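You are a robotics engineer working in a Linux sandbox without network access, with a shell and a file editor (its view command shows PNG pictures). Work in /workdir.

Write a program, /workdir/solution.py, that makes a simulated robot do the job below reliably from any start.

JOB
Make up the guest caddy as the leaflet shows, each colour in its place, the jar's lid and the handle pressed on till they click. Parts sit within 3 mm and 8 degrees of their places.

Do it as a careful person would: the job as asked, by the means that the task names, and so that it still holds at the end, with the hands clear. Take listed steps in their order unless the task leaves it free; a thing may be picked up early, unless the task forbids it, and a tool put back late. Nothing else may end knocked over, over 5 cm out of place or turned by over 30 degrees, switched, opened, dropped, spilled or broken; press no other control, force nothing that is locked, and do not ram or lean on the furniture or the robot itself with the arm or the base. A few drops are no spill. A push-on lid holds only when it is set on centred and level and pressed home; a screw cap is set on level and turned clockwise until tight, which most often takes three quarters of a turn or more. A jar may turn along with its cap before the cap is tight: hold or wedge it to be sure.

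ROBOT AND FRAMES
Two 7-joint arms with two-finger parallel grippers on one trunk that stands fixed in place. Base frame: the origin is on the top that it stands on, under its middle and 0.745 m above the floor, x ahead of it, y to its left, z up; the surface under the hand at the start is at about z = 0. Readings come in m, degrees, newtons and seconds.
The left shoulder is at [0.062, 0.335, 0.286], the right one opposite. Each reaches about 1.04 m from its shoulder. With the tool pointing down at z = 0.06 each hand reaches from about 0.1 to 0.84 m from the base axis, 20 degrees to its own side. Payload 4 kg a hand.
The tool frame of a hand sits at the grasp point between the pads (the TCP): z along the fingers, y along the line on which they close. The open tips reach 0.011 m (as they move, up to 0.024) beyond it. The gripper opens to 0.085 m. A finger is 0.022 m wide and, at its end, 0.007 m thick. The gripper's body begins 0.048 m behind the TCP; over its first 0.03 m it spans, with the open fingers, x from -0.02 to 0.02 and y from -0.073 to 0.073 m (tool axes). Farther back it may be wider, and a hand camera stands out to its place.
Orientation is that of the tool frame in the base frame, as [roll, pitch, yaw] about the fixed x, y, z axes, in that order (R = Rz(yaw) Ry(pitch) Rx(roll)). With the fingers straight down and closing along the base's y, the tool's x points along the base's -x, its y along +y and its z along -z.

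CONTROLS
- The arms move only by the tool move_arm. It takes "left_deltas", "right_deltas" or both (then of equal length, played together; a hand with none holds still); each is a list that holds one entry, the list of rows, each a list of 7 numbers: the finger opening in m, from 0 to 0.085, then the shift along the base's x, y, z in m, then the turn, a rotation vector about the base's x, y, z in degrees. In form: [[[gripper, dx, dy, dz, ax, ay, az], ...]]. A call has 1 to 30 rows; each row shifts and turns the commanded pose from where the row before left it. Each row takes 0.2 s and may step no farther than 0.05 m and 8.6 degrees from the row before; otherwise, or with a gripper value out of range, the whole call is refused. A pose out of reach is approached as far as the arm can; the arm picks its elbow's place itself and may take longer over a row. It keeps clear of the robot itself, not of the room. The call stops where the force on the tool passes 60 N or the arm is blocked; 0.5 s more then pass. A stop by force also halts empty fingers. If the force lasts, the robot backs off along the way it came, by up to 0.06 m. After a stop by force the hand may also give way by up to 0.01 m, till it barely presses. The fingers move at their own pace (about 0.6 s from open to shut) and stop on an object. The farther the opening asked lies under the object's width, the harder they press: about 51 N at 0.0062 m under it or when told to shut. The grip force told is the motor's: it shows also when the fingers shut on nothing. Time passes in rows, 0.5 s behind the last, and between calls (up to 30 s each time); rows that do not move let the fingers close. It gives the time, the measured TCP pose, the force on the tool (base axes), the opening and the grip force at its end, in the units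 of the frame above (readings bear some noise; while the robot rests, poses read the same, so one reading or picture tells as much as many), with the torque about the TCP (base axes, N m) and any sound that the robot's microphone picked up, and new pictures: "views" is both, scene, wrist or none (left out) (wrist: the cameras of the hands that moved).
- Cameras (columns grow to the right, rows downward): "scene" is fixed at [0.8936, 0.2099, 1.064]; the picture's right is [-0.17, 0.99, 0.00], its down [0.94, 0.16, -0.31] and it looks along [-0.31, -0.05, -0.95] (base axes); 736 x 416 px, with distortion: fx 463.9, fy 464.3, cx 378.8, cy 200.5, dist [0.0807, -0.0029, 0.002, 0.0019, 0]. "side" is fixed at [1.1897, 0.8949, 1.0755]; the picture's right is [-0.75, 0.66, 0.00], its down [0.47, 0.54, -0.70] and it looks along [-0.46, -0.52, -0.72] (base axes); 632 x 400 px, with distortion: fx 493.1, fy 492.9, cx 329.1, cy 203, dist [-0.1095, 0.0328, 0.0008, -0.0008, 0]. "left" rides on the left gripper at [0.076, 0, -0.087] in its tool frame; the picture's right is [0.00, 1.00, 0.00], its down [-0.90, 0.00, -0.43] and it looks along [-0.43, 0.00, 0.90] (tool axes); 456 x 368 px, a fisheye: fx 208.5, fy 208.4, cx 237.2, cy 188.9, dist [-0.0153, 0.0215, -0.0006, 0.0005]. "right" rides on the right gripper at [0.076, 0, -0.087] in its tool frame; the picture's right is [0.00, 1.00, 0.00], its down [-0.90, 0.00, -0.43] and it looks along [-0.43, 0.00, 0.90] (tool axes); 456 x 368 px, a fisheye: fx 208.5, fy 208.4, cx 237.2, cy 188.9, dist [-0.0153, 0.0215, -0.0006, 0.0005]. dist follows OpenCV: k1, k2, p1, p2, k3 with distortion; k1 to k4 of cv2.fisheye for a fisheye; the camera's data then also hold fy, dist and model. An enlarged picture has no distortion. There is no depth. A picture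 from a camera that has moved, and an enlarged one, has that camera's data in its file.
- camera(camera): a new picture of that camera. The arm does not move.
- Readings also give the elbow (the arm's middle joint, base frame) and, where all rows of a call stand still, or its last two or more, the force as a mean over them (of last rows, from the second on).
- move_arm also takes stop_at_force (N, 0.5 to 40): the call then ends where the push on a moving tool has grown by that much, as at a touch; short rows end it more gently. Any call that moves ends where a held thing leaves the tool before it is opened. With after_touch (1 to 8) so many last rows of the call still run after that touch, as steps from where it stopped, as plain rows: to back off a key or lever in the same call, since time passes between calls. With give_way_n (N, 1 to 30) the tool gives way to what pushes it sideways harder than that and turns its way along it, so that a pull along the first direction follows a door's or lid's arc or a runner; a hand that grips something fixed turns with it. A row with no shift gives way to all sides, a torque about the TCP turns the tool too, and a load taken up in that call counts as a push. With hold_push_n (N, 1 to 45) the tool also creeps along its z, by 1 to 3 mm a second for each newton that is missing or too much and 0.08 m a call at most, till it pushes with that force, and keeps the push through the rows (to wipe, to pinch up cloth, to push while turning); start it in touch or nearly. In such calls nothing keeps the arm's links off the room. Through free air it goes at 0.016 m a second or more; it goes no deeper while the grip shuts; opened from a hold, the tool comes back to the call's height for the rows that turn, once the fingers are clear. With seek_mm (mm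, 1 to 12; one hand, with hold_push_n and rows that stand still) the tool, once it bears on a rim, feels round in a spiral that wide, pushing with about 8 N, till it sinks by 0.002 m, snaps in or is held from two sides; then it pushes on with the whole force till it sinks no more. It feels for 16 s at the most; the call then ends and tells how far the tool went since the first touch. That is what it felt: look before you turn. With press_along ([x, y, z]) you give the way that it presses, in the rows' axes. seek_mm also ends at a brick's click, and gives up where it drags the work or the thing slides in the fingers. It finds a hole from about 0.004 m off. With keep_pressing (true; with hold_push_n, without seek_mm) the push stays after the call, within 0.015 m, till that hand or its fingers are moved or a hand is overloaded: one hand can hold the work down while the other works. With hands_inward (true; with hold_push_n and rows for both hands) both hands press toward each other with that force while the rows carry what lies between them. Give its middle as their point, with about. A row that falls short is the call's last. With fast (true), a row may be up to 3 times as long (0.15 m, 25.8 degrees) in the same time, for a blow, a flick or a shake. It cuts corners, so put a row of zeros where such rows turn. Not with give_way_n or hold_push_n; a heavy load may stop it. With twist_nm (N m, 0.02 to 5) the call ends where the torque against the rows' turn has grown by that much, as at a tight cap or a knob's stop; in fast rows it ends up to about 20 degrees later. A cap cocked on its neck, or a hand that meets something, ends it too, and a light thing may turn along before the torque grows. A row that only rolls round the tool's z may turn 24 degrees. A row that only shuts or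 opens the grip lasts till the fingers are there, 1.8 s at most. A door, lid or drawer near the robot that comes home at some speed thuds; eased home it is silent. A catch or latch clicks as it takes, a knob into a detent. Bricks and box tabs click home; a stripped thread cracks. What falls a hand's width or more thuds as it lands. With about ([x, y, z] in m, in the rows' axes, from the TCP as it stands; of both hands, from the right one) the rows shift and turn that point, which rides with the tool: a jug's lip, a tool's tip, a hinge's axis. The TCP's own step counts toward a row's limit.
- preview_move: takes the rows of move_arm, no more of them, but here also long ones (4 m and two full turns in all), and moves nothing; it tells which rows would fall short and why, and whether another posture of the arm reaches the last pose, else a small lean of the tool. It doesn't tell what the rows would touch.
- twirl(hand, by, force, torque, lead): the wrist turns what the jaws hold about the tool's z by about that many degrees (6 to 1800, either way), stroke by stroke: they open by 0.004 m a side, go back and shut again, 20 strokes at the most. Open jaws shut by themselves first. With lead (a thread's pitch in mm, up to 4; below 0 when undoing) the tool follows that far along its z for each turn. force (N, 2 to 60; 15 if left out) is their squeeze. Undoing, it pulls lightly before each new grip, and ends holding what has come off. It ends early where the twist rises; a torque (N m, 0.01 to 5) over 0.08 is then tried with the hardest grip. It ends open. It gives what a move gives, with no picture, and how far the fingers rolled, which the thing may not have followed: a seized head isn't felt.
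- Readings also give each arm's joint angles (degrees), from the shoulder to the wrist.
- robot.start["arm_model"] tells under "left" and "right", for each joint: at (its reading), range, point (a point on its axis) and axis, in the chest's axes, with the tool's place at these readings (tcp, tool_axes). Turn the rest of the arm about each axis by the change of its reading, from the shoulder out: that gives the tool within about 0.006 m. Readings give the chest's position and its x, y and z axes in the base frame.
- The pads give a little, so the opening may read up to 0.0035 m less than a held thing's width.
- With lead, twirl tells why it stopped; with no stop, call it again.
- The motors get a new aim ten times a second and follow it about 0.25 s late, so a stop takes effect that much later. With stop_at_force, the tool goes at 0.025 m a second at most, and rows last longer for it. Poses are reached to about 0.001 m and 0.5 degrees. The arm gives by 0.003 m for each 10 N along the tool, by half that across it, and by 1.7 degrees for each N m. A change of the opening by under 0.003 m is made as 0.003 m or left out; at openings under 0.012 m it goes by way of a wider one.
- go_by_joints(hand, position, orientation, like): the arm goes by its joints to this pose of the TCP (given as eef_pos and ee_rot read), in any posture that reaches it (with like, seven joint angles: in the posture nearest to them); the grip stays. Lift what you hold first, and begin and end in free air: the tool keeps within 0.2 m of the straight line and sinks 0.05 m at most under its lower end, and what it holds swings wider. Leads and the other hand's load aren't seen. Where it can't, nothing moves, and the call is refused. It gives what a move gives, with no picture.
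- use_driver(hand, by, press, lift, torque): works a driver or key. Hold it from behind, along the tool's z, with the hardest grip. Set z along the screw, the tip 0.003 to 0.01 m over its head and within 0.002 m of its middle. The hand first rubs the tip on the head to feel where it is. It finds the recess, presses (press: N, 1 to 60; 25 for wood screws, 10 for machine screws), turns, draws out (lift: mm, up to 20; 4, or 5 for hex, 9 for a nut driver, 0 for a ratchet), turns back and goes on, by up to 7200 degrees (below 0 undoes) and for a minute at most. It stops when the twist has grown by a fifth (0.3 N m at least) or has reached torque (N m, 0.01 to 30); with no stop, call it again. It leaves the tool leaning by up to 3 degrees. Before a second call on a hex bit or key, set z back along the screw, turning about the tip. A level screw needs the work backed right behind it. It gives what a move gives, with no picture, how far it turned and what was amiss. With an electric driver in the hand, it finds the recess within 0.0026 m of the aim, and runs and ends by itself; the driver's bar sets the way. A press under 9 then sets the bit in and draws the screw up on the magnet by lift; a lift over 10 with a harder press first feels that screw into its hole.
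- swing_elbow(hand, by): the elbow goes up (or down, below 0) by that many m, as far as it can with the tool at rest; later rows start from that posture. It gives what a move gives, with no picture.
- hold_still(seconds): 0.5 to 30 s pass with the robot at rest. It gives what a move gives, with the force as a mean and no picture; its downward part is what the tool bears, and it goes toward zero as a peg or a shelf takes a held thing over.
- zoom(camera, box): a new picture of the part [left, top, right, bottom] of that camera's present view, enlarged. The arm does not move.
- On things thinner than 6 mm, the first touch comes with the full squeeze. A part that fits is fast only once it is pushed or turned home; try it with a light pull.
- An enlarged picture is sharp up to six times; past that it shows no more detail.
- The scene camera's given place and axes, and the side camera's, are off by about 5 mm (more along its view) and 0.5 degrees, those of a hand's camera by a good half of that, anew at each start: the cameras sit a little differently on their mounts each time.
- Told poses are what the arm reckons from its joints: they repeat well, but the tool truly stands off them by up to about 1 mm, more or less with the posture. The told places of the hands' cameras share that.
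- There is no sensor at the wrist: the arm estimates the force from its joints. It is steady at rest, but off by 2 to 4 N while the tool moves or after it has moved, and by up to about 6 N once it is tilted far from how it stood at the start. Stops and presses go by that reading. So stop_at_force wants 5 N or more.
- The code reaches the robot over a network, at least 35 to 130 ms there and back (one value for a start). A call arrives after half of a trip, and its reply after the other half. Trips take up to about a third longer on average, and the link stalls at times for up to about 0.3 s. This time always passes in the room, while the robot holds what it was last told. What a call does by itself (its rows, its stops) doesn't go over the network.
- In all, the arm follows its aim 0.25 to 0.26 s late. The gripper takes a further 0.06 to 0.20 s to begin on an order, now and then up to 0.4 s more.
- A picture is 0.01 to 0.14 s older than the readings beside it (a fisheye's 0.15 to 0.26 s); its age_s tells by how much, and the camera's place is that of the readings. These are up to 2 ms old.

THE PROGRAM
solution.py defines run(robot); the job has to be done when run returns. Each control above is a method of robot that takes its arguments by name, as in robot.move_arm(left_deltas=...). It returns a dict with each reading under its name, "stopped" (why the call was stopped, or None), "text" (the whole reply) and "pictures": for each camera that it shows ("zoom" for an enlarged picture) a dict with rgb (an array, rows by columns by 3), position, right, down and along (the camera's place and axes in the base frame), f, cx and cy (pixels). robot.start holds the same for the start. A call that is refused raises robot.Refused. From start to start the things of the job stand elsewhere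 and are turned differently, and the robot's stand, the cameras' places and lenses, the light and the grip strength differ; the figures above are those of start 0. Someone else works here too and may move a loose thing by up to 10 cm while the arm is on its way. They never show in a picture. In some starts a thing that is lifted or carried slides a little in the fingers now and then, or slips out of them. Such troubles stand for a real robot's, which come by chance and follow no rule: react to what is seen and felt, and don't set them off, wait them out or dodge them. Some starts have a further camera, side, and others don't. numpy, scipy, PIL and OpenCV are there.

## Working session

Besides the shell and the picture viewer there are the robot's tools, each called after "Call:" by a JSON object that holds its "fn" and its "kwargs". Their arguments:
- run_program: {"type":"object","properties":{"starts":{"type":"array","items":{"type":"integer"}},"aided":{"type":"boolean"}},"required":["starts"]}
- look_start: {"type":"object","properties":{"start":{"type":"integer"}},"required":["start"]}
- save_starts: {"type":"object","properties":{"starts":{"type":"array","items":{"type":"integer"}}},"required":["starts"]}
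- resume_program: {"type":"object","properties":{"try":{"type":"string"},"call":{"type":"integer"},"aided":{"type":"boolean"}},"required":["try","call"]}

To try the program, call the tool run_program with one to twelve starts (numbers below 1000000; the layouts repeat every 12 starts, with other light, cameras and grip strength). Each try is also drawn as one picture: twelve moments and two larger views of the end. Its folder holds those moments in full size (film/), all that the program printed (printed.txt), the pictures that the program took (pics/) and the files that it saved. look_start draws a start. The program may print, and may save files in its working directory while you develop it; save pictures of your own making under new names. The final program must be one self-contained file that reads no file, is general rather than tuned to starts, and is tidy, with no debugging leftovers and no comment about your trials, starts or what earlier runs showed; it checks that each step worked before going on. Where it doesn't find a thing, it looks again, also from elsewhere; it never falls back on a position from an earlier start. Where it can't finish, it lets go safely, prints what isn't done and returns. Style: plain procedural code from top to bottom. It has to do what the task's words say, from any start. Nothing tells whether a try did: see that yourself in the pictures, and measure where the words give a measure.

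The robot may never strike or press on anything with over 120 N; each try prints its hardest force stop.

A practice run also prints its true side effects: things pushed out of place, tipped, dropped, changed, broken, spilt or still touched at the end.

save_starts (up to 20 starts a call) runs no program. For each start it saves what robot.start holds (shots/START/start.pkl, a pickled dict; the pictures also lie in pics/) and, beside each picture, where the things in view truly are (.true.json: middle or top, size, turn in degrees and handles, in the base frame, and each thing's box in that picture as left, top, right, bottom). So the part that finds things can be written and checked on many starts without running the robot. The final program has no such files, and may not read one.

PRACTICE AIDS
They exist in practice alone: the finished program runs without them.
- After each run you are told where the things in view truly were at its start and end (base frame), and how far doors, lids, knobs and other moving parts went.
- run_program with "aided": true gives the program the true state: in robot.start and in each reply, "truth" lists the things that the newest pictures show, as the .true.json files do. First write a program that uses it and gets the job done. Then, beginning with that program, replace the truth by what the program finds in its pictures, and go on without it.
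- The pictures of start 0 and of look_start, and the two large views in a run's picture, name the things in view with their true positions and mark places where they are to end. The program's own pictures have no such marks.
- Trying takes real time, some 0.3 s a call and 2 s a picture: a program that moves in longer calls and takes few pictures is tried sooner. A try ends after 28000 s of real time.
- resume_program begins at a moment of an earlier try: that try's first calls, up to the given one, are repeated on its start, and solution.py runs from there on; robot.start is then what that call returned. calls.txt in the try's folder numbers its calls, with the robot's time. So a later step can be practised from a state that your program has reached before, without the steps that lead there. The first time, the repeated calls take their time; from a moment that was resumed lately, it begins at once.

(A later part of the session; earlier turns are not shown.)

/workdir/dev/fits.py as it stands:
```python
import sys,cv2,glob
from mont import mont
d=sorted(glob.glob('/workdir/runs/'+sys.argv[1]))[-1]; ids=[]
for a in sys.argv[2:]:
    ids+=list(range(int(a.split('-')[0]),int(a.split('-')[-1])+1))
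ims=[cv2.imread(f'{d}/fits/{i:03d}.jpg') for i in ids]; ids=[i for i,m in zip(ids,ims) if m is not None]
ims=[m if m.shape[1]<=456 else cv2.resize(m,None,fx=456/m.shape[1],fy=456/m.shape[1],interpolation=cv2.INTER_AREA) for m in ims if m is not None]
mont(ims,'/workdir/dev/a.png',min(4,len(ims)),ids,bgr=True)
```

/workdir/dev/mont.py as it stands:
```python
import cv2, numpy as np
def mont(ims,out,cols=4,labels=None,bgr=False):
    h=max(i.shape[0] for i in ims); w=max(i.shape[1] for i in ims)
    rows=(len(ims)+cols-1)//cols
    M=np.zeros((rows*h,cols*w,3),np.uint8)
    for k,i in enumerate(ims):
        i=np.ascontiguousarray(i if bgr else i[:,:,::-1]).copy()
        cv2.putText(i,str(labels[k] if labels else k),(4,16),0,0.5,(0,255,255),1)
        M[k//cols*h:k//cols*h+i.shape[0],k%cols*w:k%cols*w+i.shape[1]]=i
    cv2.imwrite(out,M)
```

```bash
cd /workdir && c(){ sed -E 's/ +/ /g' runs/015_start$1/log.txt | grep -v 'near leaflet' | awk -F'[][]' -v a=$2 -v b=$3 '$2>=a && $2<=b' | cut -c1-170; sed -n "$2,$3p" runs/015_start$1/calls.txt | tr '\n' ';'; echo; }; c 4 98 124; c 2 558 582; grep -h grip runs/015_start[124569]/log.txt | awk '{print $3,$4}' | sort -n | awk '{printf "%s/%s ",$1,$2}'; cd dev; python3 fits.py 015_start4 36 37; cp a.png b.png;  python3 fits.py 015_start2 109 110 112; python3 -c "
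import cv2,numpy as np
cv2.imwrite('b.png',np.hstack([cv2.imread('b.png'),cv2.imread('a.png')[:,456:]]))"
```

```text
[99] fit 35 let_go short divider 0.99 [ 0. 0.44 -0. -0.1 -0.07 -0.06]
[99] PLACE left short divider True [ 0.54 0.48 0.28 -0.04 0.11 0.11]
[99] STEP right short divider t 208.7 real 317
[99] plan white carton False left 0.055 0.068 15.1586
[102] fit 36 take carton 1.0 [-0.94 -1.59 -0.92 0.02 0.2 0. ]
[110] grip 54.9 0.2
[112] plan white carton False left 0.055 0.068 15.1602
[115] fit 37 take carton 0.7 [ 0.04 -1.17 -0.14 -0.19 -0.03 -0.01]
[123] grip 53.7 0.2
98 208.7 s move_arm;99 208.7 s zoom;100 212.8 s move_arm;101 213.7 s move_arm;102 213.8 s zoom;103 214.8 s move_arm;104 216.3 s move_arm;105 217.9 s move_arm;106 219.5 s move_arm;107 221.0 s move_arm;108 222.6 s move_arm;109 225.8 s move_arm;110 227.5 s move_arm;111 228.6 s move_arm;112 230.2 s move_arm;113 231.6 s move_arm;114 232.6 s move_arm;115 232.7 s zoom;116 233.7 s move_arm;117 235.2 s move_arm;118 236.8 s move_arm;119 238.4 s move_arm;120 239.9 s move_arm;121 241.5 s move_arm;122 244.6 s move_arm;123 245.8 s move_arm;124 246.9 s move_arm;
[558] fit 109 take carton 0.9 [-0.76 -0.81 -0.91 -0.22 -0.24 0.83]
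[566] ! move_arm ['stopped in row 2 (left hand): the held thing left the tool']
[566] grip 52.0 25.2
[570] fit 110 measure_in_hand carton 0.76 [-0.08 1.43 0.06 0.02 -0.01 0.02]
[571] fit 111 measure_host tray 0.86 [ 0.02 -0.67 -0.13 0.01 -0. 0.05]
[577] put white carton short -0.2858 off [ 0.13 0.02 -0.29 0.06 0.14 0.13] [-2.0, 0.4, 2.3]
[581] fit 112 let_go carton 0.8 [-0.07 -0.47 0.04 -0.09 -0.29 -0.04]
[581] PLACE white carton True [-0.17 -0.42 -0.25 -0.15 -0.15 0.09]
[581] STEP handle t 1016.8 real 1351
[581] plan handle True left 0.018 0.031 14.2077
558 980.0 s zoom;559 980.9 s move_arm;560 982.4 s move_arm;561 984.0 s move_arm;562 985.5 s move_arm;563 987.1 s move_arm;564 988.7 s move_arm;565 991.8 s move_arm;566 993.9 s move_arm;567 995.7 s move_arm;568 997.9 s move_arm;569 998.8 s move_arm;570 998.9 s zoom;571 999.0 s zoom;572 1000.7 s move_arm;573 1002.2 s move_arm;574 1003.8 s move_arm;575 1005.4 s move_arm;576 1006.9 s move_arm;577 1012.7 s move_arm;578 1013.9 s move_arm;579 1015.8 s move_arm;580 1016.8 s move_arm;581 1016.8 s zoom;582 1020.2 s move_arm;
5.9/41.8 5.9/42.1 5.9/42.1 6.0/32.2 6.0/32.3 6.0/32.5 6.0/35.2 6.0/35.4 6.0/35.5 6.1/26.6 6.1/26.8 6.1/32.5 6.1/32.6 6.1/32.7 6.1/37.0 6.1/37.2 6.1/37.4 7.0/27.7 9.9/23.5 9.9/25.3 9.9/27.1 9.9/28.1 9.9/30.4 9.9/32.0 17.7/33.9 18.0/26.2 18.0/38.8 26.4/15.9 26.4/17.0 26.4/18.2 26.7/16.5 26.7/16.6 26.7/16.8 26.7/17.3 26.7/18.0 26.7/18.6 26.8/16.9 26.8/17.2 26.9/18.5 26.9/18.5 26.9/18.9 26.9/19.1 26.9/19.2 27.3/18.4 39.4/6.9 40.0/16.5 40.0/18.3 40.0/21.1 40.1/18.4 52.0/25.2 53.7/0.0 53.7/0.0 53.7/0.0 53.7/0.0 53.7/0.1 53.7/0.1 53.7/0.2 53.7/0.2 53.7/0.3 53.7/0.3 53.7/0.3 54.2/4.3 54.2/4.5 54.4/21.6 54.5/3.4 54.5/4.0 54.7/33.0 54.7/4.0 54.8/22.4 54.8/33.4 54.8/37.7 54.8/38.2 54.9/0.2 54.9/21.4 54.9/25.9 54.9/26.2 54.9/26.2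 54.9/26.3 57.1/37.0 57.5/33.3 57.5/33.7 57.5/34.1 57.6/21.6 57.6/21.8 57.6/22.2 57.7/25.4 57.7/26.5 57.7/26.6 57.7/38.0 57.7/38.0 57.7/38.3 57.7/38.4 81.9/33.5 82.0/22.1 82.0/22.5 82.1/38.2 82.2/26.0 
```

View /workdir/dev/b.png

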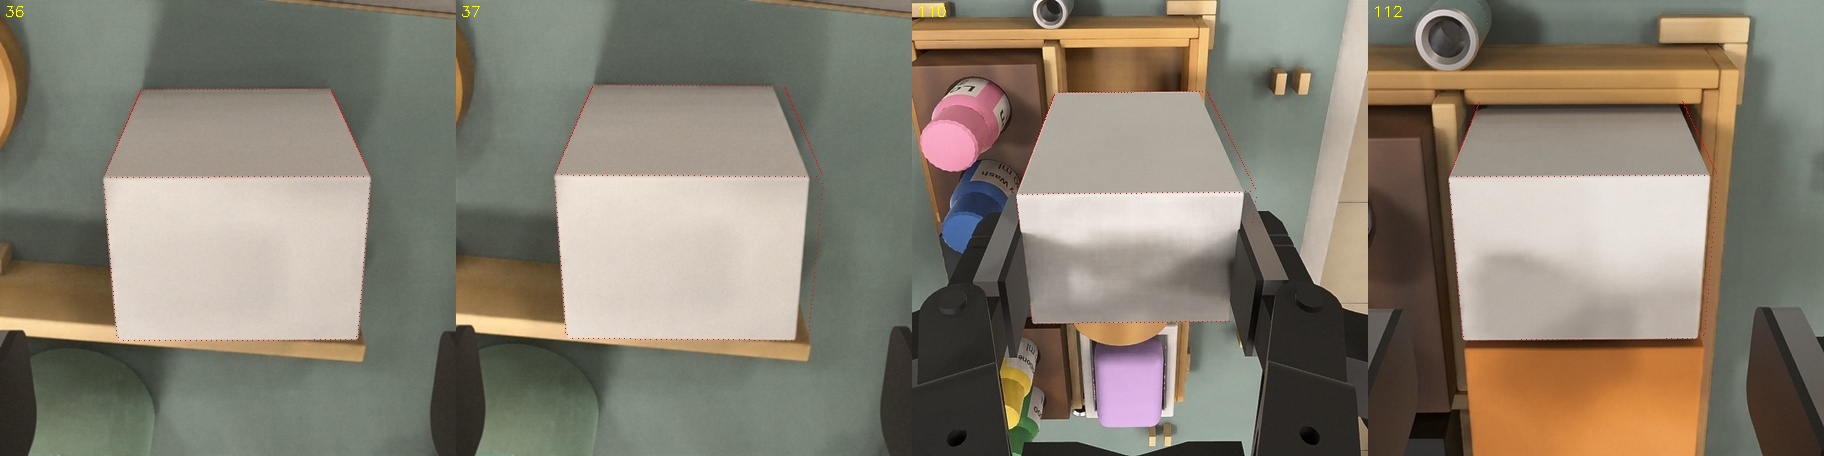

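```bash
cd /workdir
cat > solution.py <<'E'
import numpy as np
def run(robot):
    out=open('log.txt','w')
    t=[0]
    def g(w,n=2):
        r=robot.move_arm(left_deltas=[[[w/1000,0,0,0,0,0,0]]*n],views='none'); d=r['time']-t[0]; t[0]=r['time']
        return f"{r['left_width']*1000:.1f}({d:.1f})"
    for a,b in ((68,53),(68,54),(61,54),(57.5,54),(58,54.5)):
        print(a,b,' '.join(g(a)+'>'+g(b) for _ in range(14)),file=out)
    g(68)
    print('stairs',' '.join(g(w) for w in np.arange(67,50,-.5)),file=out)
    print('stairs1',' '.join(g(w) for w in np.arange(51,66,1.)),file=out)
E
```

```text
(no output)
```

Call:
{"fn": "run_program", "kwargs": {"starts": [4]}}

```text
start 4: the program ran to its end; ended at 208 s after 190 calls; force stops 0; side effects: none; picture: runs/016_start4/film.png
truly, at the start (base frame, m): long divider middle [0.668, 0.21, 0.029], turned 90.0 degrees; short divider middle [0.605, -0.045, 0.029], turned 90.0 degrees; short divider middle [0.605, 0.465, 0.029], turned 90.0 degrees; bottle block middle [0.437, 0.005, 0.034], turned 90.0 degrees; bottle block middle [0.437, 0.415, 0.034], turned 90.0 degrees; toothbrush block middle [0.537, -0.102, 0.034], turned -94.0 degrees; soap dish middle [0.522, -0.005, 0.034], turned 90.0 degrees; lavender soap middle [0.676, -0.089, 0.023], turned -129.0 degrees; travel shampoo bottle middle [0.673, -0.013, 0.054], turned 43.0 degrees; travel conditioner bottle middle [0.548, 0.567, 0.054], turned -172.0 degrees; travel body wash bottle middle [0.595, -0.17, 0.054], turned 135.0 degrees; travel lotion bottle middle [0.472, -0.165, 0.054], turned 118.0 degrees; travel toothbrush middle [0.428, 0.554, 0.076], turned 90.0 degrees; travel toothbrush middle [0.478, 0.602, 0.076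], turned 90.0 degrees; bath cap carton middle [0.437, 0.502, 0.047], turned 90.0 degrees; nail kit carton middle [0.65, 0.439, 0.047], turned 6.0 degrees
truly, at the end (base frame, m): long divider middle [0.668, 0.21, 0.029], turned 90.0 degrees; short divider middle [0.605, -0.045, 0.029], turned 90.0 degrees; short divider middle [0.605, 0.465, 0.029], turned 90.0 degrees; bottle block middle [0.437, 0.005, 0.034], turned 90.0 degrees; bottle block middle [0.437, 0.415, 0.034], turned 90.0 degrees; toothbrush block middle [0.537, -0.102, 0.034], turned -94.0 degrees; soap dish middle [0.522, -0.005, 0.034], turned 90.0 degrees; lavender soap middle [0.676, -0.089, 0.023], turned -129.0 degrees; travel shampoo bottle middle [0.673, -0.013, 0.054], turned 43.0 degrees; travel conditioner bottle middle [0.548, 0.567, 0.054], turned -172.0 degrees; travel body wash bottle middle [0.595, -0.17, 0.054], turned 135.0 degrees; travel lotion bottle middle [0.472, -0.165, 0.054], turned 118.0 degrees; travel toothbrush middle [0.428, 0.554, 0.076], turned 90.0 degrees; travel toothbrush middle [0.478, 0.602, 0.076], turned 90.0 degrees; bath cap carton middle [0.437, 0.502, 0.047], turned 90.0 degrees; nail kit carton middle [0.65, 0.439, 0.047], turned 6.0 degrees
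```

```bash
cd /workdir && cat runs/016_start4/log.txt
```

```text
68 53 68.4(1.2)>53.1(1.3) 68.4(1.4)>53.1(1.1) 68.4(1.2)>53.1(1.3) 68.4(1.2)>53.1(1.1) 68.4(1.2)>53.1(1.2) 68.4(1.1)>53.1(1.2) 68.4(1.1)>53.1(1.2) 68.4(1.3)>53.1(1.2) 68.4(1.3)>53.1(1.2) 68.4(1.4)>53.1(1.3) 68.4(1.4)>53.1(1.3) 68.4(1.2)>53.1(1.3) 68.4(1.2)>53.1(1.3) 68.4(1.2)>53.1(1.1)
68 54 68.4(1.2)>54.3(1.3) 68.4(1.2)>54.3(1.3) 68.4(1.4)>54.3(1.4) 68.4(1.3)>54.3(1.4) 68.4(1.1)>54.3(1.2) 68.4(1.3)>54.3(1.2) 68.4(1.2)>54.3(1.1) 68.4(1.4)>54.3(1.1) 68.4(1.4)>54.3(1.3) 68.4(1.6)>54.3(1.3) 68.4(1.2)>54.3(1.1) 68.4(1.6)>54.3(1.2) 68.4(1.3)>54.3(1.2) 68.4(1.2)>54.3(1.1)
61 54 61.2(1.2)>54.3(1.1) 61.2(1.2)>54.3(1.1) 61.2(1.2)>54.3(1.3) 61.2(1.2)>54.3(1.6) 61.2(1.1)>54.3(1.2) 61.2(1.2)>54.3(1.1) 61.2(1.2)>54.3(1.2) 61.2(1.1)>54.3(1.2) 61.2(1.1)>54.3(1.2) 61.2(1.1)>54.3(1.2) 61.2(1.1)>54.3(1.2) 61.2(1.1)>54.3(1.2) 61.2(1.3)>54.3(1.2) 61.2(1.2)>54.3(1.5)
57.5 54 57.3(1.0)>54.3(0.9) 57.3(1.0)>54.3(0.9) 57.3(1.5)>54.3(1.0) 57.3(0.9)>54.3(1.0) 57.3(1.0)>54.3(1.0) 57.3(0.9)>54.3(1.0) 57.3(1.0)>54.3(1.0) 57.3(1.0)>54.3(0.9) 57.3(1.0)>54.3(0.9) 57.3(1.5)>54.3(1.4) 57.3(1.0)>54.3(1.0) 57.3(0.9)>54.3(1.0) 57.3(0.9)>54.3(1.0) 57.3(0.9)>54.3(1.0)
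58 54.5 58.5(0.9)>54.3(1.0) 58.5(0.9)>54.3(1.0) 58.5(0.9)>54.3(1.0) 58.5(1.0)>54.3(0.9) 58.5(1.0)>54.3(0.9) 58.5(1.0)>54.3(0.9) 58.5(1.0)>54.3(0.9) 58.5(1.0)>54.3(0.9) 58.5(1.0)>54.3(1.0) 58.5(0.9)>54.3(1.0) 58.5(0.9)>54.3(1.0) 58.5(1.0)>54.3(0.9) 58.5(1.0)>54.3(1.4) 58.5(1.0)>54.3(0.9)
stairs 68.4(1.0) 68.4(0.9) 65.1(0.9) 65.1(1.0) 65.1(1.0) 65.1(0.9) 65.1(1.0) 65.1(0.9) 62.4(1.0) 62.4(1.0) 62.4(0.9) 62.4(1.0) 62.4(0.9) 62.4(1.0) 59.1(1.0) 59.1(0.9) 59.1(1.0) 59.1(1.0) 59.1(0.9) 59.1(1.0) 56.4(0.9) 56.4(1.0) 56.4(0.9) 56.4(1.0) 56.4(0.9) 56.4(1.0) 53.1(0.9) 53.1(1.0) 53.1(1.0) 53.1(0.9) 53.1(1.0) 53.1(0.9) 50.4(1.0) 50.4(1.0)
stairs1 50.4(0.9) 53.1(1.0) 53.1(0.9) 53.1(1.0) 56.4(0.9) 56.4(1.0) 56.4(0.9) 59.1(1.0) 59.1(0.9) 59.1(1.0) 62.4(1.0) 62.4(1.0) 62.4(0.9) 65.1(1.5) 65.1(0.9)
```

```bash
cd /workdir && cat > solution.py <<'E'
import numpy as np
def run(robot):
    out=open('log.txt','w')
    t=[robot.start['time']]
    def g(w,n=2,dz=0):
        r=robot.move_arm(left_deltas=[[[w/1000,0,0,dz,0,0,0]]*n],views='none'); d=r['time']-t[0]; t[0]=r['time']
        return f"{r['left_width']*1000:.1f}/{r['left_finger_force']:.1f}({d:.1f}){'STOP' if r['stopped'] else ''}"
    for b in (55,54.6,54.2,53.9,53.6,53.3,53.0):
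        for a in (68,59):
            o=[]
            for _ in range(6):
                g(a); o.append(g(b))
            o.append('hold '+g(b,8))
            print(a,b,' '.join(o),file=out)
E
```

```text
(no output)
```

Call:
{"fn": "resume_program", "kwargs": {"try": "015_start4", "call": 109}}

```text
start 4: the program ran to its end; ended at 457 s after 182 calls; force stops 0; side effects: none; picture: runs/017_start4/film.png
truly, at the start (base frame, m): long divider middle [0.668, 0.21, 0.029], turned 90.0 degrees; short divider middle [0.605, -0.045, 0.029], turned 90.0 degrees; short divider middle [0.605, 0.465, 0.029], turned 90.0 degrees; bottle block middle [0.437, 0.005, 0.034], turned 90.0 degrees; bottle block middle [0.437, 0.415, 0.034], turned 90.0 degrees; toothbrush block middle [0.537, -0.102, 0.034], turned -94.0 degrees; soap dish middle [0.522, -0.005, 0.034], turned 90.0 degrees; lavender soap middle [0.676, -0.089, 0.023], turned -129.0 degrees; travel shampoo bottle middle [0.673, -0.013, 0.054], turned 43.0 degrees; travel conditioner bottle middle [0.548, 0.567, 0.054], turned -172.0 degrees; travel body wash bottle middle [0.595, -0.17, 0.054], turned 135.0 degrees; travel lotion bottle middle [0.472, -0.165, 0.054], turned 118.0 degrees; travel toothbrush middle [0.428, 0.554, 0.076], turned 90.0 degrees; travel toothbrush middle [0.478, 0.602, 0.076], turned 90.0 degrees; bath cap carton middle [0.437, 0.502, 0.047], turned 90.0 degrees; nail kit carton middle [0.65, 0.439, 0.047], turned 6.0 degrees
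truly, at the end (base frame, m): long divider middle [0.545, 0.21, 0.035], turned 90.0 degrees; short divider middle [0.544, 0.177, 0.035], turned -180.0 degrees; short divider middle [0.605, 0.465, 0.029], turned 90.0 degrees; bottle block middle [0.437, 0.005, 0.034], turned 90.0 degrees; bottle block middle [0.437, 0.415, 0.034], turned 90.0 degrees; toothbrush block middle [0.537, -0.102, 0.034], turned -94.0 degrees; soap dish middle [0.522, -0.005, 0.034], turned 90.0 degrees; lavender soap middle [0.676, -0.089, 0.023], turned -129.0 degrees; travel shampoo bottle middle [0.673, -0.013, 0.054], turned 43.0 degrees; travel conditioner bottle middle [0.548, 0.567, 0.054], turned -172.0 degrees; travel body wash bottle middle [0.595, -0.17, 0.054], turned 135.0 degrees; travel lotion bottle middle [0.472, -0.165, 0.054], turned 118.0 degrees; travel toothbrush middle [0.428, 0.554, 0.076], turned 90.0 degrees; travel toothbrush middle [0.478, 0.602, 0.076], turned 90.0 degrees; bath cap carton middle [0.437, 0.502, 0.047], turned 90.0 degrees; nail kit carton middle [0.65, 0.439, 0.047], turned 5.0 degrees
```

```bash
cd /workdir && cat runs/017_start4/log.txt
```

```text
68 55 55.5/0.0(1.4) 55.5/0.0(1.4) 55.5/0.0(1.2) 55.5/0.0(1.2) 55.5/0.0(1.2) 55.5/0.1(1.1) hold 55.5/0.1(2.2)
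59 55 55.5/0.1(1.4) 55.5/0.1(1.1) 55.5/0.0(0.9) 55.5/0.1(1.1) 55.5/0.0(1.1) 55.5/0.1(1.1) hold 55.5/0.0(2.2)
68 54.6 54.9/1.2(1.2) 54.9/0.1(1.7) 55.2/0.1(1.1) 54.9/0.1(1.3) 55.2/0.1(1.1) 55.2/0.0(1.2) hold 55.2/0.1(2.1)
59 54.6 55.2/0.1(1.1) 55.2/0.1(1.1) 55.2/0.0(1.2) 55.2/0.1(1.3) 55.2/0.1(1.1) 55.2/0.0(1.3) hold 55.2/0.0(2.2)
68 54.2 54.9/1.4(1.2) 54.9/0.6(1.2) 54.9/0.1(1.2) 54.9/2.2(1.2) 54.9/0.6(1.2) 54.9/0.4(1.1) hold 54.9/0.4(2.2)
59 54.2 54.9/1.9(1.2) 54.9/0.7(0.9) 54.9/0.5(1.1) 54.9/2.1(1.1) 54.9/1.3(1.3) 54.9/0.6(1.1) hold 54.9/0.0(2.2)
68 53.9 54.9/2.4(1.2) 54.9/0.3(1.2) 54.9/1.9(1.3) 54.9/1.0(1.3) 54.9/2.1(1.3) 54.9/1.0(1.6) hold 54.9/1.3(2.1)
59 53.9 54.9/2.2(1.2) 54.9/1.0(1.2) 54.9/2.4(1.2) 54.9/1.2(1.2) 54.9/2.0(1.2) 54.9/1.1(1.1) hold 54.9/0.8(2.2)
68 53.6 54.9/2.7(1.2) 54.9/2.8(1.2) 54.3/3.7(1.1) 54.3/3.4(1.1) 54.3/3.0(1.2) 54.3/3.7(1.2) hold 54.3/3.3(2.1)
59 53.6 54.3/3.7(1.1) 54.3/3.6(1.1) 54.3/3.3(1.2) 54.3/2.6(1.2) 54.3/3.5(1.2) 54.3/3.3(1.2) hold 54.3/3.2(2.1)
68 53.3 54.3/3.5(1.3) 54.3/3.1(1.2) 54.3/2.9(1.2) 54.3/3.2(1.1) 54.3/3.7(1.1) 54.3/2.7(1.3) hold 54.3/3.5(2.2)
59 53.3 54.3/2.8(1.1) 54.3/3.2(1.1) 54.3/3.2(1.1) 54.3/2.8(1.1) 54.3/3.4(1.2) 54.3/3.0(1.2) hold 54.3/3.4(2.1)
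68 53.0 52.8/0.0(2.0)STOP 52.8/0.1(1.1) 52.8/0.0(1.1) 52.8/0.0(1.4) 52.8/0.1(1.1) 52.8/0.0(1.4) hold 52.8/0.0(2.1)
59 53.0 52.8/0.0(1.1) 52.8/0.1(1.2) 52.8/0.0(1.2) 52.8/0.1(1.2) 52.8/0.1(1.2) 52.8/0.0(1.2) hold 52.8/0.1(2.1)
```

```bash
cd /workdir; wc -l src/*; ls dev; ls runs | tail -30
```

```text
  272 src/10_shapes.py
  172 src/20_vision.py
  197 src/25_find.py
  230 src/30_motion.py
  144 src/40_plan.py
  339 src/50_job.py
 1354 total
C.pkl
__pycache__
a.png
a0.png
a1.png
a11.png
a2.png
a3.png
a4.png
a5.png
a6.png
a7.png
a8.png
a9.png
b.png
base.py
build.py
c.png
col.pkl
d.png
dbg.py
e.png
ed.py
f.png
fits.py
geo.py
m1.py
m2.py
m3.py
m4.py
mk.sh
mont.py
o1.txt
o2.txt
parts0.pkl
parts1.pkl
parts11.pkl
parts2.pkl
parts3.pkl
parts4.pkl
parts5.pkl
parts6.pkl
parts7.pkl
parts8.pkl
parts9.pkl
poses0.pkl
poses1.pkl
poses11.pkl
poses2.pkl
poses3.pkl
poses4.pkl
poses5.pkl
poses6.pkl
poses7.pkl
poses8.pkl
poses9.pkl
rf.py
sm.py
sol.py
src_bak1
sv.py
t1.py
t_col.py
t_dish.py
t_fit.py
t_jar.py
t_leaf.py
t_plan.py
t_spot.py
t_tray.py
tri.py
truth.py
w_fine.py
w_log.py
w_survey.py
x1.pkl
002_start0
004_start10
005_start10
006_start0
007_start0
008_start0
008_start2
009_start1
009_start11
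009_start2
009_start3
009_start4
009_start5
009_start6
009_start7
009_start8
009_start9
010_start0
011_start0
012_start0
013_start0
014_start0
015_start1
015_start2
015_start4
015_start5
015_start6
015_start9
016_start4
017_start4
```

```bash
cd /workdir; cat src/00* src/10_shapes.py
```

```text
"""Makes up the guest caddy in the order of its leaflet.

Every part has a small model of its edges. The parts are found by colour, measured by fitting
the model to enlarged pictures, measured again in the hand, and lowered in under force watch.
The tray's frame has its origin on the mat under the tray's middle, x toward the front row,
y along the tray. A part's frame has its origin in the middle of its underside.
"""
from types import SimpleNamespace

import cv2
import numpy as np
from scipy.optimize import least_squares
from scipy.spatial import cKDTree
from scipy.spatial.transform import Rotation

MM = 0.001
DEG = np.pi / 180
HANDS = ("left", "right")
SHOULDER = {"left": np.array([0.062, 0.335, 0.286]), "right": np.array([0.062, -0.335, 0.286])}
HAND_LENGTH = 0.307
ARM_REACH = 0.705
OPEN = 0.085
MAT_Z = 0.012
FLOOR = 5.5

state = SimpleNamespace()


# ---------------------------------------------------------------- frames

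def frame(x=0.0, y=0.0, z=0.0, yaw=0.0):
    pose = np.eye(4)
    pose[:3, :3] = Rotation.from_euler("z", yaw, degrees=True).as_matrix()
    pose[:3, 3] = x, y, z
    return pose


def twist(six):
    """The pose that shifts by six[:3] and turns by the rotation vector six[3:]."""
    pose = np.eye(4)
    pose[:3, :3] = Rotation.from_rotvec(six[3:]).as_matrix()
    pose[:3, 3] = six[:3]
    return pose


def turned(axis, degrees):
    return twist(np.r_[0, 0, 0, np.eye(3)[axis] * degrees * DEG])


def inverse(pose):
    return np.linalg.inv(pose)


def carry(pose, points):
    return np.asarray(points) @ pose[:3, :3].T + pose[:3, 3]


def raised(pose, height):
    return frame(z=height) @ pose


def yaw_of(pose):
    """Heading of a pose, taken from its y axis, which is level for parts and tools alike."""
    return np.degrees(np.arctan2(-pose[0, 1], pose[1, 1]))


def tilt_of(pose):
    return np.degrees(np.arccos(np.clip(pose[2, 2], -1, 1)))


def turn_between(start, end):
    return Rotation.from_matrix(end[:3, :3] @ start[:3, :3].T).as_rotvec(degrees=True)


def pointing_down(x, y, z, yaw):
    return frame(x, y, z, yaw) @ turned(1, 180)


# ---------------------------------------------------------------- models, in mm

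def block(middle, half, edges=True):
    return ("box" if edges else "mass", np.array(middle) * MM, np.array(half) * MM)


def rod(middle, radius, half, axis=2, ends=False):
    return ("drum" if ends else "rod", np.array(middle) * MM, radius * MM, half * MM, axis)


def line(start, end):
    return ("line", np.array(start) * MM, np.array(end) * MM)


def ring(middle, radius):
    return ("ring", np.array(middle) * MM, radius * MM)


def rectangle(a, b, z):
    return [edge for s in (-1, 1) for edge in (line((s * a, -b, z), (s * a, b, z)),
                                               line((-a, s * b, z), (a, s * b, z)))]


def tray_shape():
    shape = rectangle(73.5, 130.9, 30) + rectangle(64.85, 122.1, 30) + rectangle(64.55, 121.8, 4.8)
    for s in (-1, 1):
        shape += [block((s * 69.1, 0, 15), (4.4, 130.9, 15), False),
                  block((0, s * 126.4, 15), (73.5, 4.5, 15), False),
                  rod((0, s * 138.5, 17), 7.5, 11.5), ring((0, s * 138.5, 30.6), 7.5),
                  ring((0, s * 138.5, 30.6), 6), ring((0, s * 138.5, 28.9), 4.6)]
        for side in (-3.7, 3.7):
            shape.append(line((side, s * 122, 30), (side, s * 126, 30)))
            shape += [line((s * 64.8, y + side, 30), (s * 68.8, y + side, 30)) for y in (-33.2, 33.2)]
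    return shape


def divider_shape(half_length, notches, low, high):
    shape = [block((0, 0, 17), (2.9, half_length, 16.9))]
    for y in [notch + side for notch in notches for side in (-3.7, 3.7)]:
        shape += [line((x, y, low), (x, y, high)) for x in (-2.9, 2.9)]
        shape += [line((-2.9, y, z), (2.9, y, z)) for z in (low, high)]
    return shape


def holder_shape(half_length, hole_y, hole_radius):
    holes = [ring((0, s * hole_y, 43.8), hole_radius) for s in (-1, 1)]
    return [block((0, 0, 22), (28.9, half_length, 21.9))] + holes


def soap_shape(radius=6.5):
    core = np.array([20, 31, 11]) - radius
    shape = []
    for k in range(3):
        u, v = np.eye(3)[(k + 1) % 3], np.eye(3)[(k + 2) % 3]
        shape.append(block((0, 0, 11), core + radius * np.eye(3)[k], False))
        shape += [rod((a * u + b * v) * core + (0, 0, 11), radius, core[k], k) for a in (-1, 1) for b in (-1, 1)]
    return shape


def handle_shape():
    shape = [rod((0, 0, 126), 9, 50, 1, True)]
    for s in (-1, 1):
        shape += [rod((0, s * 138.5, 53), 4, 53), rod((0, s * 85, 125), 4, 35, 1),
                  block((0, s * 130, 116), (4, 10, 10), False)]
    return shape


SHAPES = {
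    "tray": tray_shape(),
    "long divider": divider_shape(124.4, (-33.2, 33.2), 17, 33.9),
    "short divider": divider_shape(67.4, (0,), 0.1, 17),
    "bottle block": holder_shape(40.9, 19.75, 15),
    "brush block": holder_shape(28.4, 15, 6.2),
    "dish": [block((0, 0, 22), (28.9, 40.9, 21.9))] + rectangle(23, 34, 43.9),
    "bottle": [rod((0, 0, 31.3), 13.5, 31, 2, True), rod((0, 0, 75.3), 11, 8, 2, True),
               rod((0, 0, 65), 10, 3)],
    "brush": [rod((0, 0, 48), 4.9, 48), block((0, 0, 115), (2.1, 4.6, 12.8)),
              block((6.35, 0, 115.8), (4.2, 4.05, 10))],
    "jar": [rod((0, 0, 25.4), 27.85, 25.1, 2, True), rod((0, 0, 54.4), 24.8, 4.05),
            ring((0, 0, 58.45), 24.8), ring((0, 0, 58.45), 22.7)],
    "lid": [rod((0, 0, 6.6), 27.45, 6.5, 2, True), ring((0, 0, 14.9), 26.1)],
    "soap": soap_shape(),
    "carton": [block((0, 0, 35), (27.5, 20, 34.9))],
    "handle": handle_shape(),
}

# What holds a part where it first stands, and stays there.
STANDS = {
    "tray": [block((a * 70, b * 126, 6), (12, 14, 6)) for a in (-1, 1) for b in (-1, 1)],
    "long divider": [block((0, s * 92, 6), (9.5, 7, 6)) for s in (-1, 1)],
    "short divider": [block((0, s * 47, 6), (9.5, 7, 6)) for s in (-1, 1)],
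    "brush": [rod((0, 0, 15), 11, 15)],
    "handle": [rod((0, s * 138.5, 13), 10, 13) for s in (-1, 1)],
}


def tip_of(opening):
    """How far the finger tips reach beyond the TCP: they swing on an arc."""
    return np.sqrt(0.0575 ** 2 - (0.037 - (0.0854 - opening) / 2) ** 2) - 0.033


def gripper_shape(opening):
    """Boxes round the fingers, knuckles, body, camera and wrist, in the tool's frame."""
    pad, tip = opening / MM / 2, tip_of(opening) / MM
    spans = [(-20, 20, -65, 65, -90, -52), (-40, 40, -40, 40, -150, -63),
             (40, 100, -24, 24, -125, -72), (-48, 48, -48, 48, -320, -130)]
    for low, high, depth, x in ((0, 13, 7.5, 11), (13, 24, 11, 11), (24, 38, 17, 14), (38, 62, 32, 20)):
        inner = pad + (3 if low >= 38 else 0)
        spans += [(-x, x, *sorted((s * inner, s * (pad + depth))), tip - high, tip - low) for s in (-1, 1)]
    spans = np.array(spans, float)
    return [block((s[::2] + s[1::2]) / 2, (s[1::2] - s[::2]) / 2, False) for s in spans]


def extent(piece):
    """Middle and half sizes of the box round a solid piece of a model; None for a mere edge."""
    if piece[0] in ("box", "mass"):
        return piece[1], piece[2]
    if piece[0] in ("rod", "drum"):
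        return piece[1], np.where(np.arange(3) == piece[4], piece[3], piece[2])
    return None


CORNERS = np.array([(a, b, c) for a in (-1, 1) for b in (-1, 1) for c in (-1, 1)])


def bounds(shape):
    """Middle and half sizes of the box round a whole model."""
    corners = np.vstack([e[0] + CORNERS * e[1] for e in map(extent, shape) if e])
    return (corners.max(0) + corners.min(0)) / 2, (corners.max(0) - corners.min(0)) / 2


def outline(shape, eye, step):
    """Points on the edges and silhouettes of a model as seen from eye, and the edges' directions."""
    points, directions = [], []

    def add_line(start, end):
        length = np.linalg.norm(end - start)
        count = max(2, int(length / step))
        margin = min(0.2, 0.0015 / length)
        points.append(start + np.linspace(margin, 1 - margin, count)[:, None] * (end - start))
        directions.append(np.tile((end - start) / length, (count, 1)))

    def add_ring(middle, radius, k):
        u, v = np.eye(3)[(k + 1) % 3], np.eye(3)[(k + 2) % 3]
        angle = np.linspace(0, 2 * np.pi, max(16, int(2 * np.pi * radius / step)), endpoint=False)[:, None]
        points.append(middle + radius * (np.cos(angle) * u + np.sin(angle) * v))
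        directions.append(np.cos(angle) * v - np.sin(angle) * u)

    for kind, first, *rest in shape:
        if kind == "line":
            add_line(first, rest[0])
        elif kind == "ring":
            add_ring(first, rest[0], 2)
        elif kind == "box":
            for k in range(3):
                for corner in CORNERS[CORNERS[:, k] < 0]:
                    add_line(first + corner * rest[0], first + (corner + 2 * np.eye(3)[k]) * rest[0])
        elif kind in ("rod", "drum"):
            radius, half, k = rest
            axis = np.eye(3)[k]
            toward = (eye - first) * (1 - axis)
            distance = np.linalg.norm(toward)
            for s in (-1, 1):
                if kind == "drum":
                    add_ring(first + s * half * axis, radius, k)
                if distance > radius:
                    near = radius / distance
                    flank = radius * (near * toward + s * np.sqrt(1 - near ** 2) * np.cross(axis, toward)) / distance
                    add_line(first + flank - half * axis, first + flank + half * axis)
    return np.vstack(points), np.vstack(directions)


def hidden_by(shape, pose, eye, points, swell=-0.3 * MM):
    """Which of the points lie behind a model at that pose, as seen from eye."""
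    back = inverse(pose)
    eye = carry(back, eye)
    rays = carry(back, points) - eye
    rays[np.abs(rays) < 1e-9] = 1e-9
    hidden = np.zeros(len(rays), bool)
    for piece in shape:
        if not extent(piece):
            continue
        middle, half = extent(piece)
        origin = eye - middle
        a, b = (-half - swell - origin) / rays, (half + swell - origin) / rays
        enter, leave = np.minimum(a, b).max(1), np.maximum(a, b).min(1)
        if piece[0] in ("rod", "drum"):
            flat = np.arange(3) != piece[4]
            square, mixed = (rays[:, flat] ** 2).sum(1), rays[:, flat] @ origin[flat]
            root = np.sqrt(np.maximum(mixed ** 2 - square * (origin[flat] @ origin[flat] - (piece[2] + swell) ** 2), 0))
            enter, leave = np.maximum(enter, (-mixed - root) / square), np.minimum(leave, (root - mixed) / square)
        hidden |= (enter < leave) & (enter < 1) & (leave > 0)
    return hidden
cat: 'src/00*': No such file or directory
```

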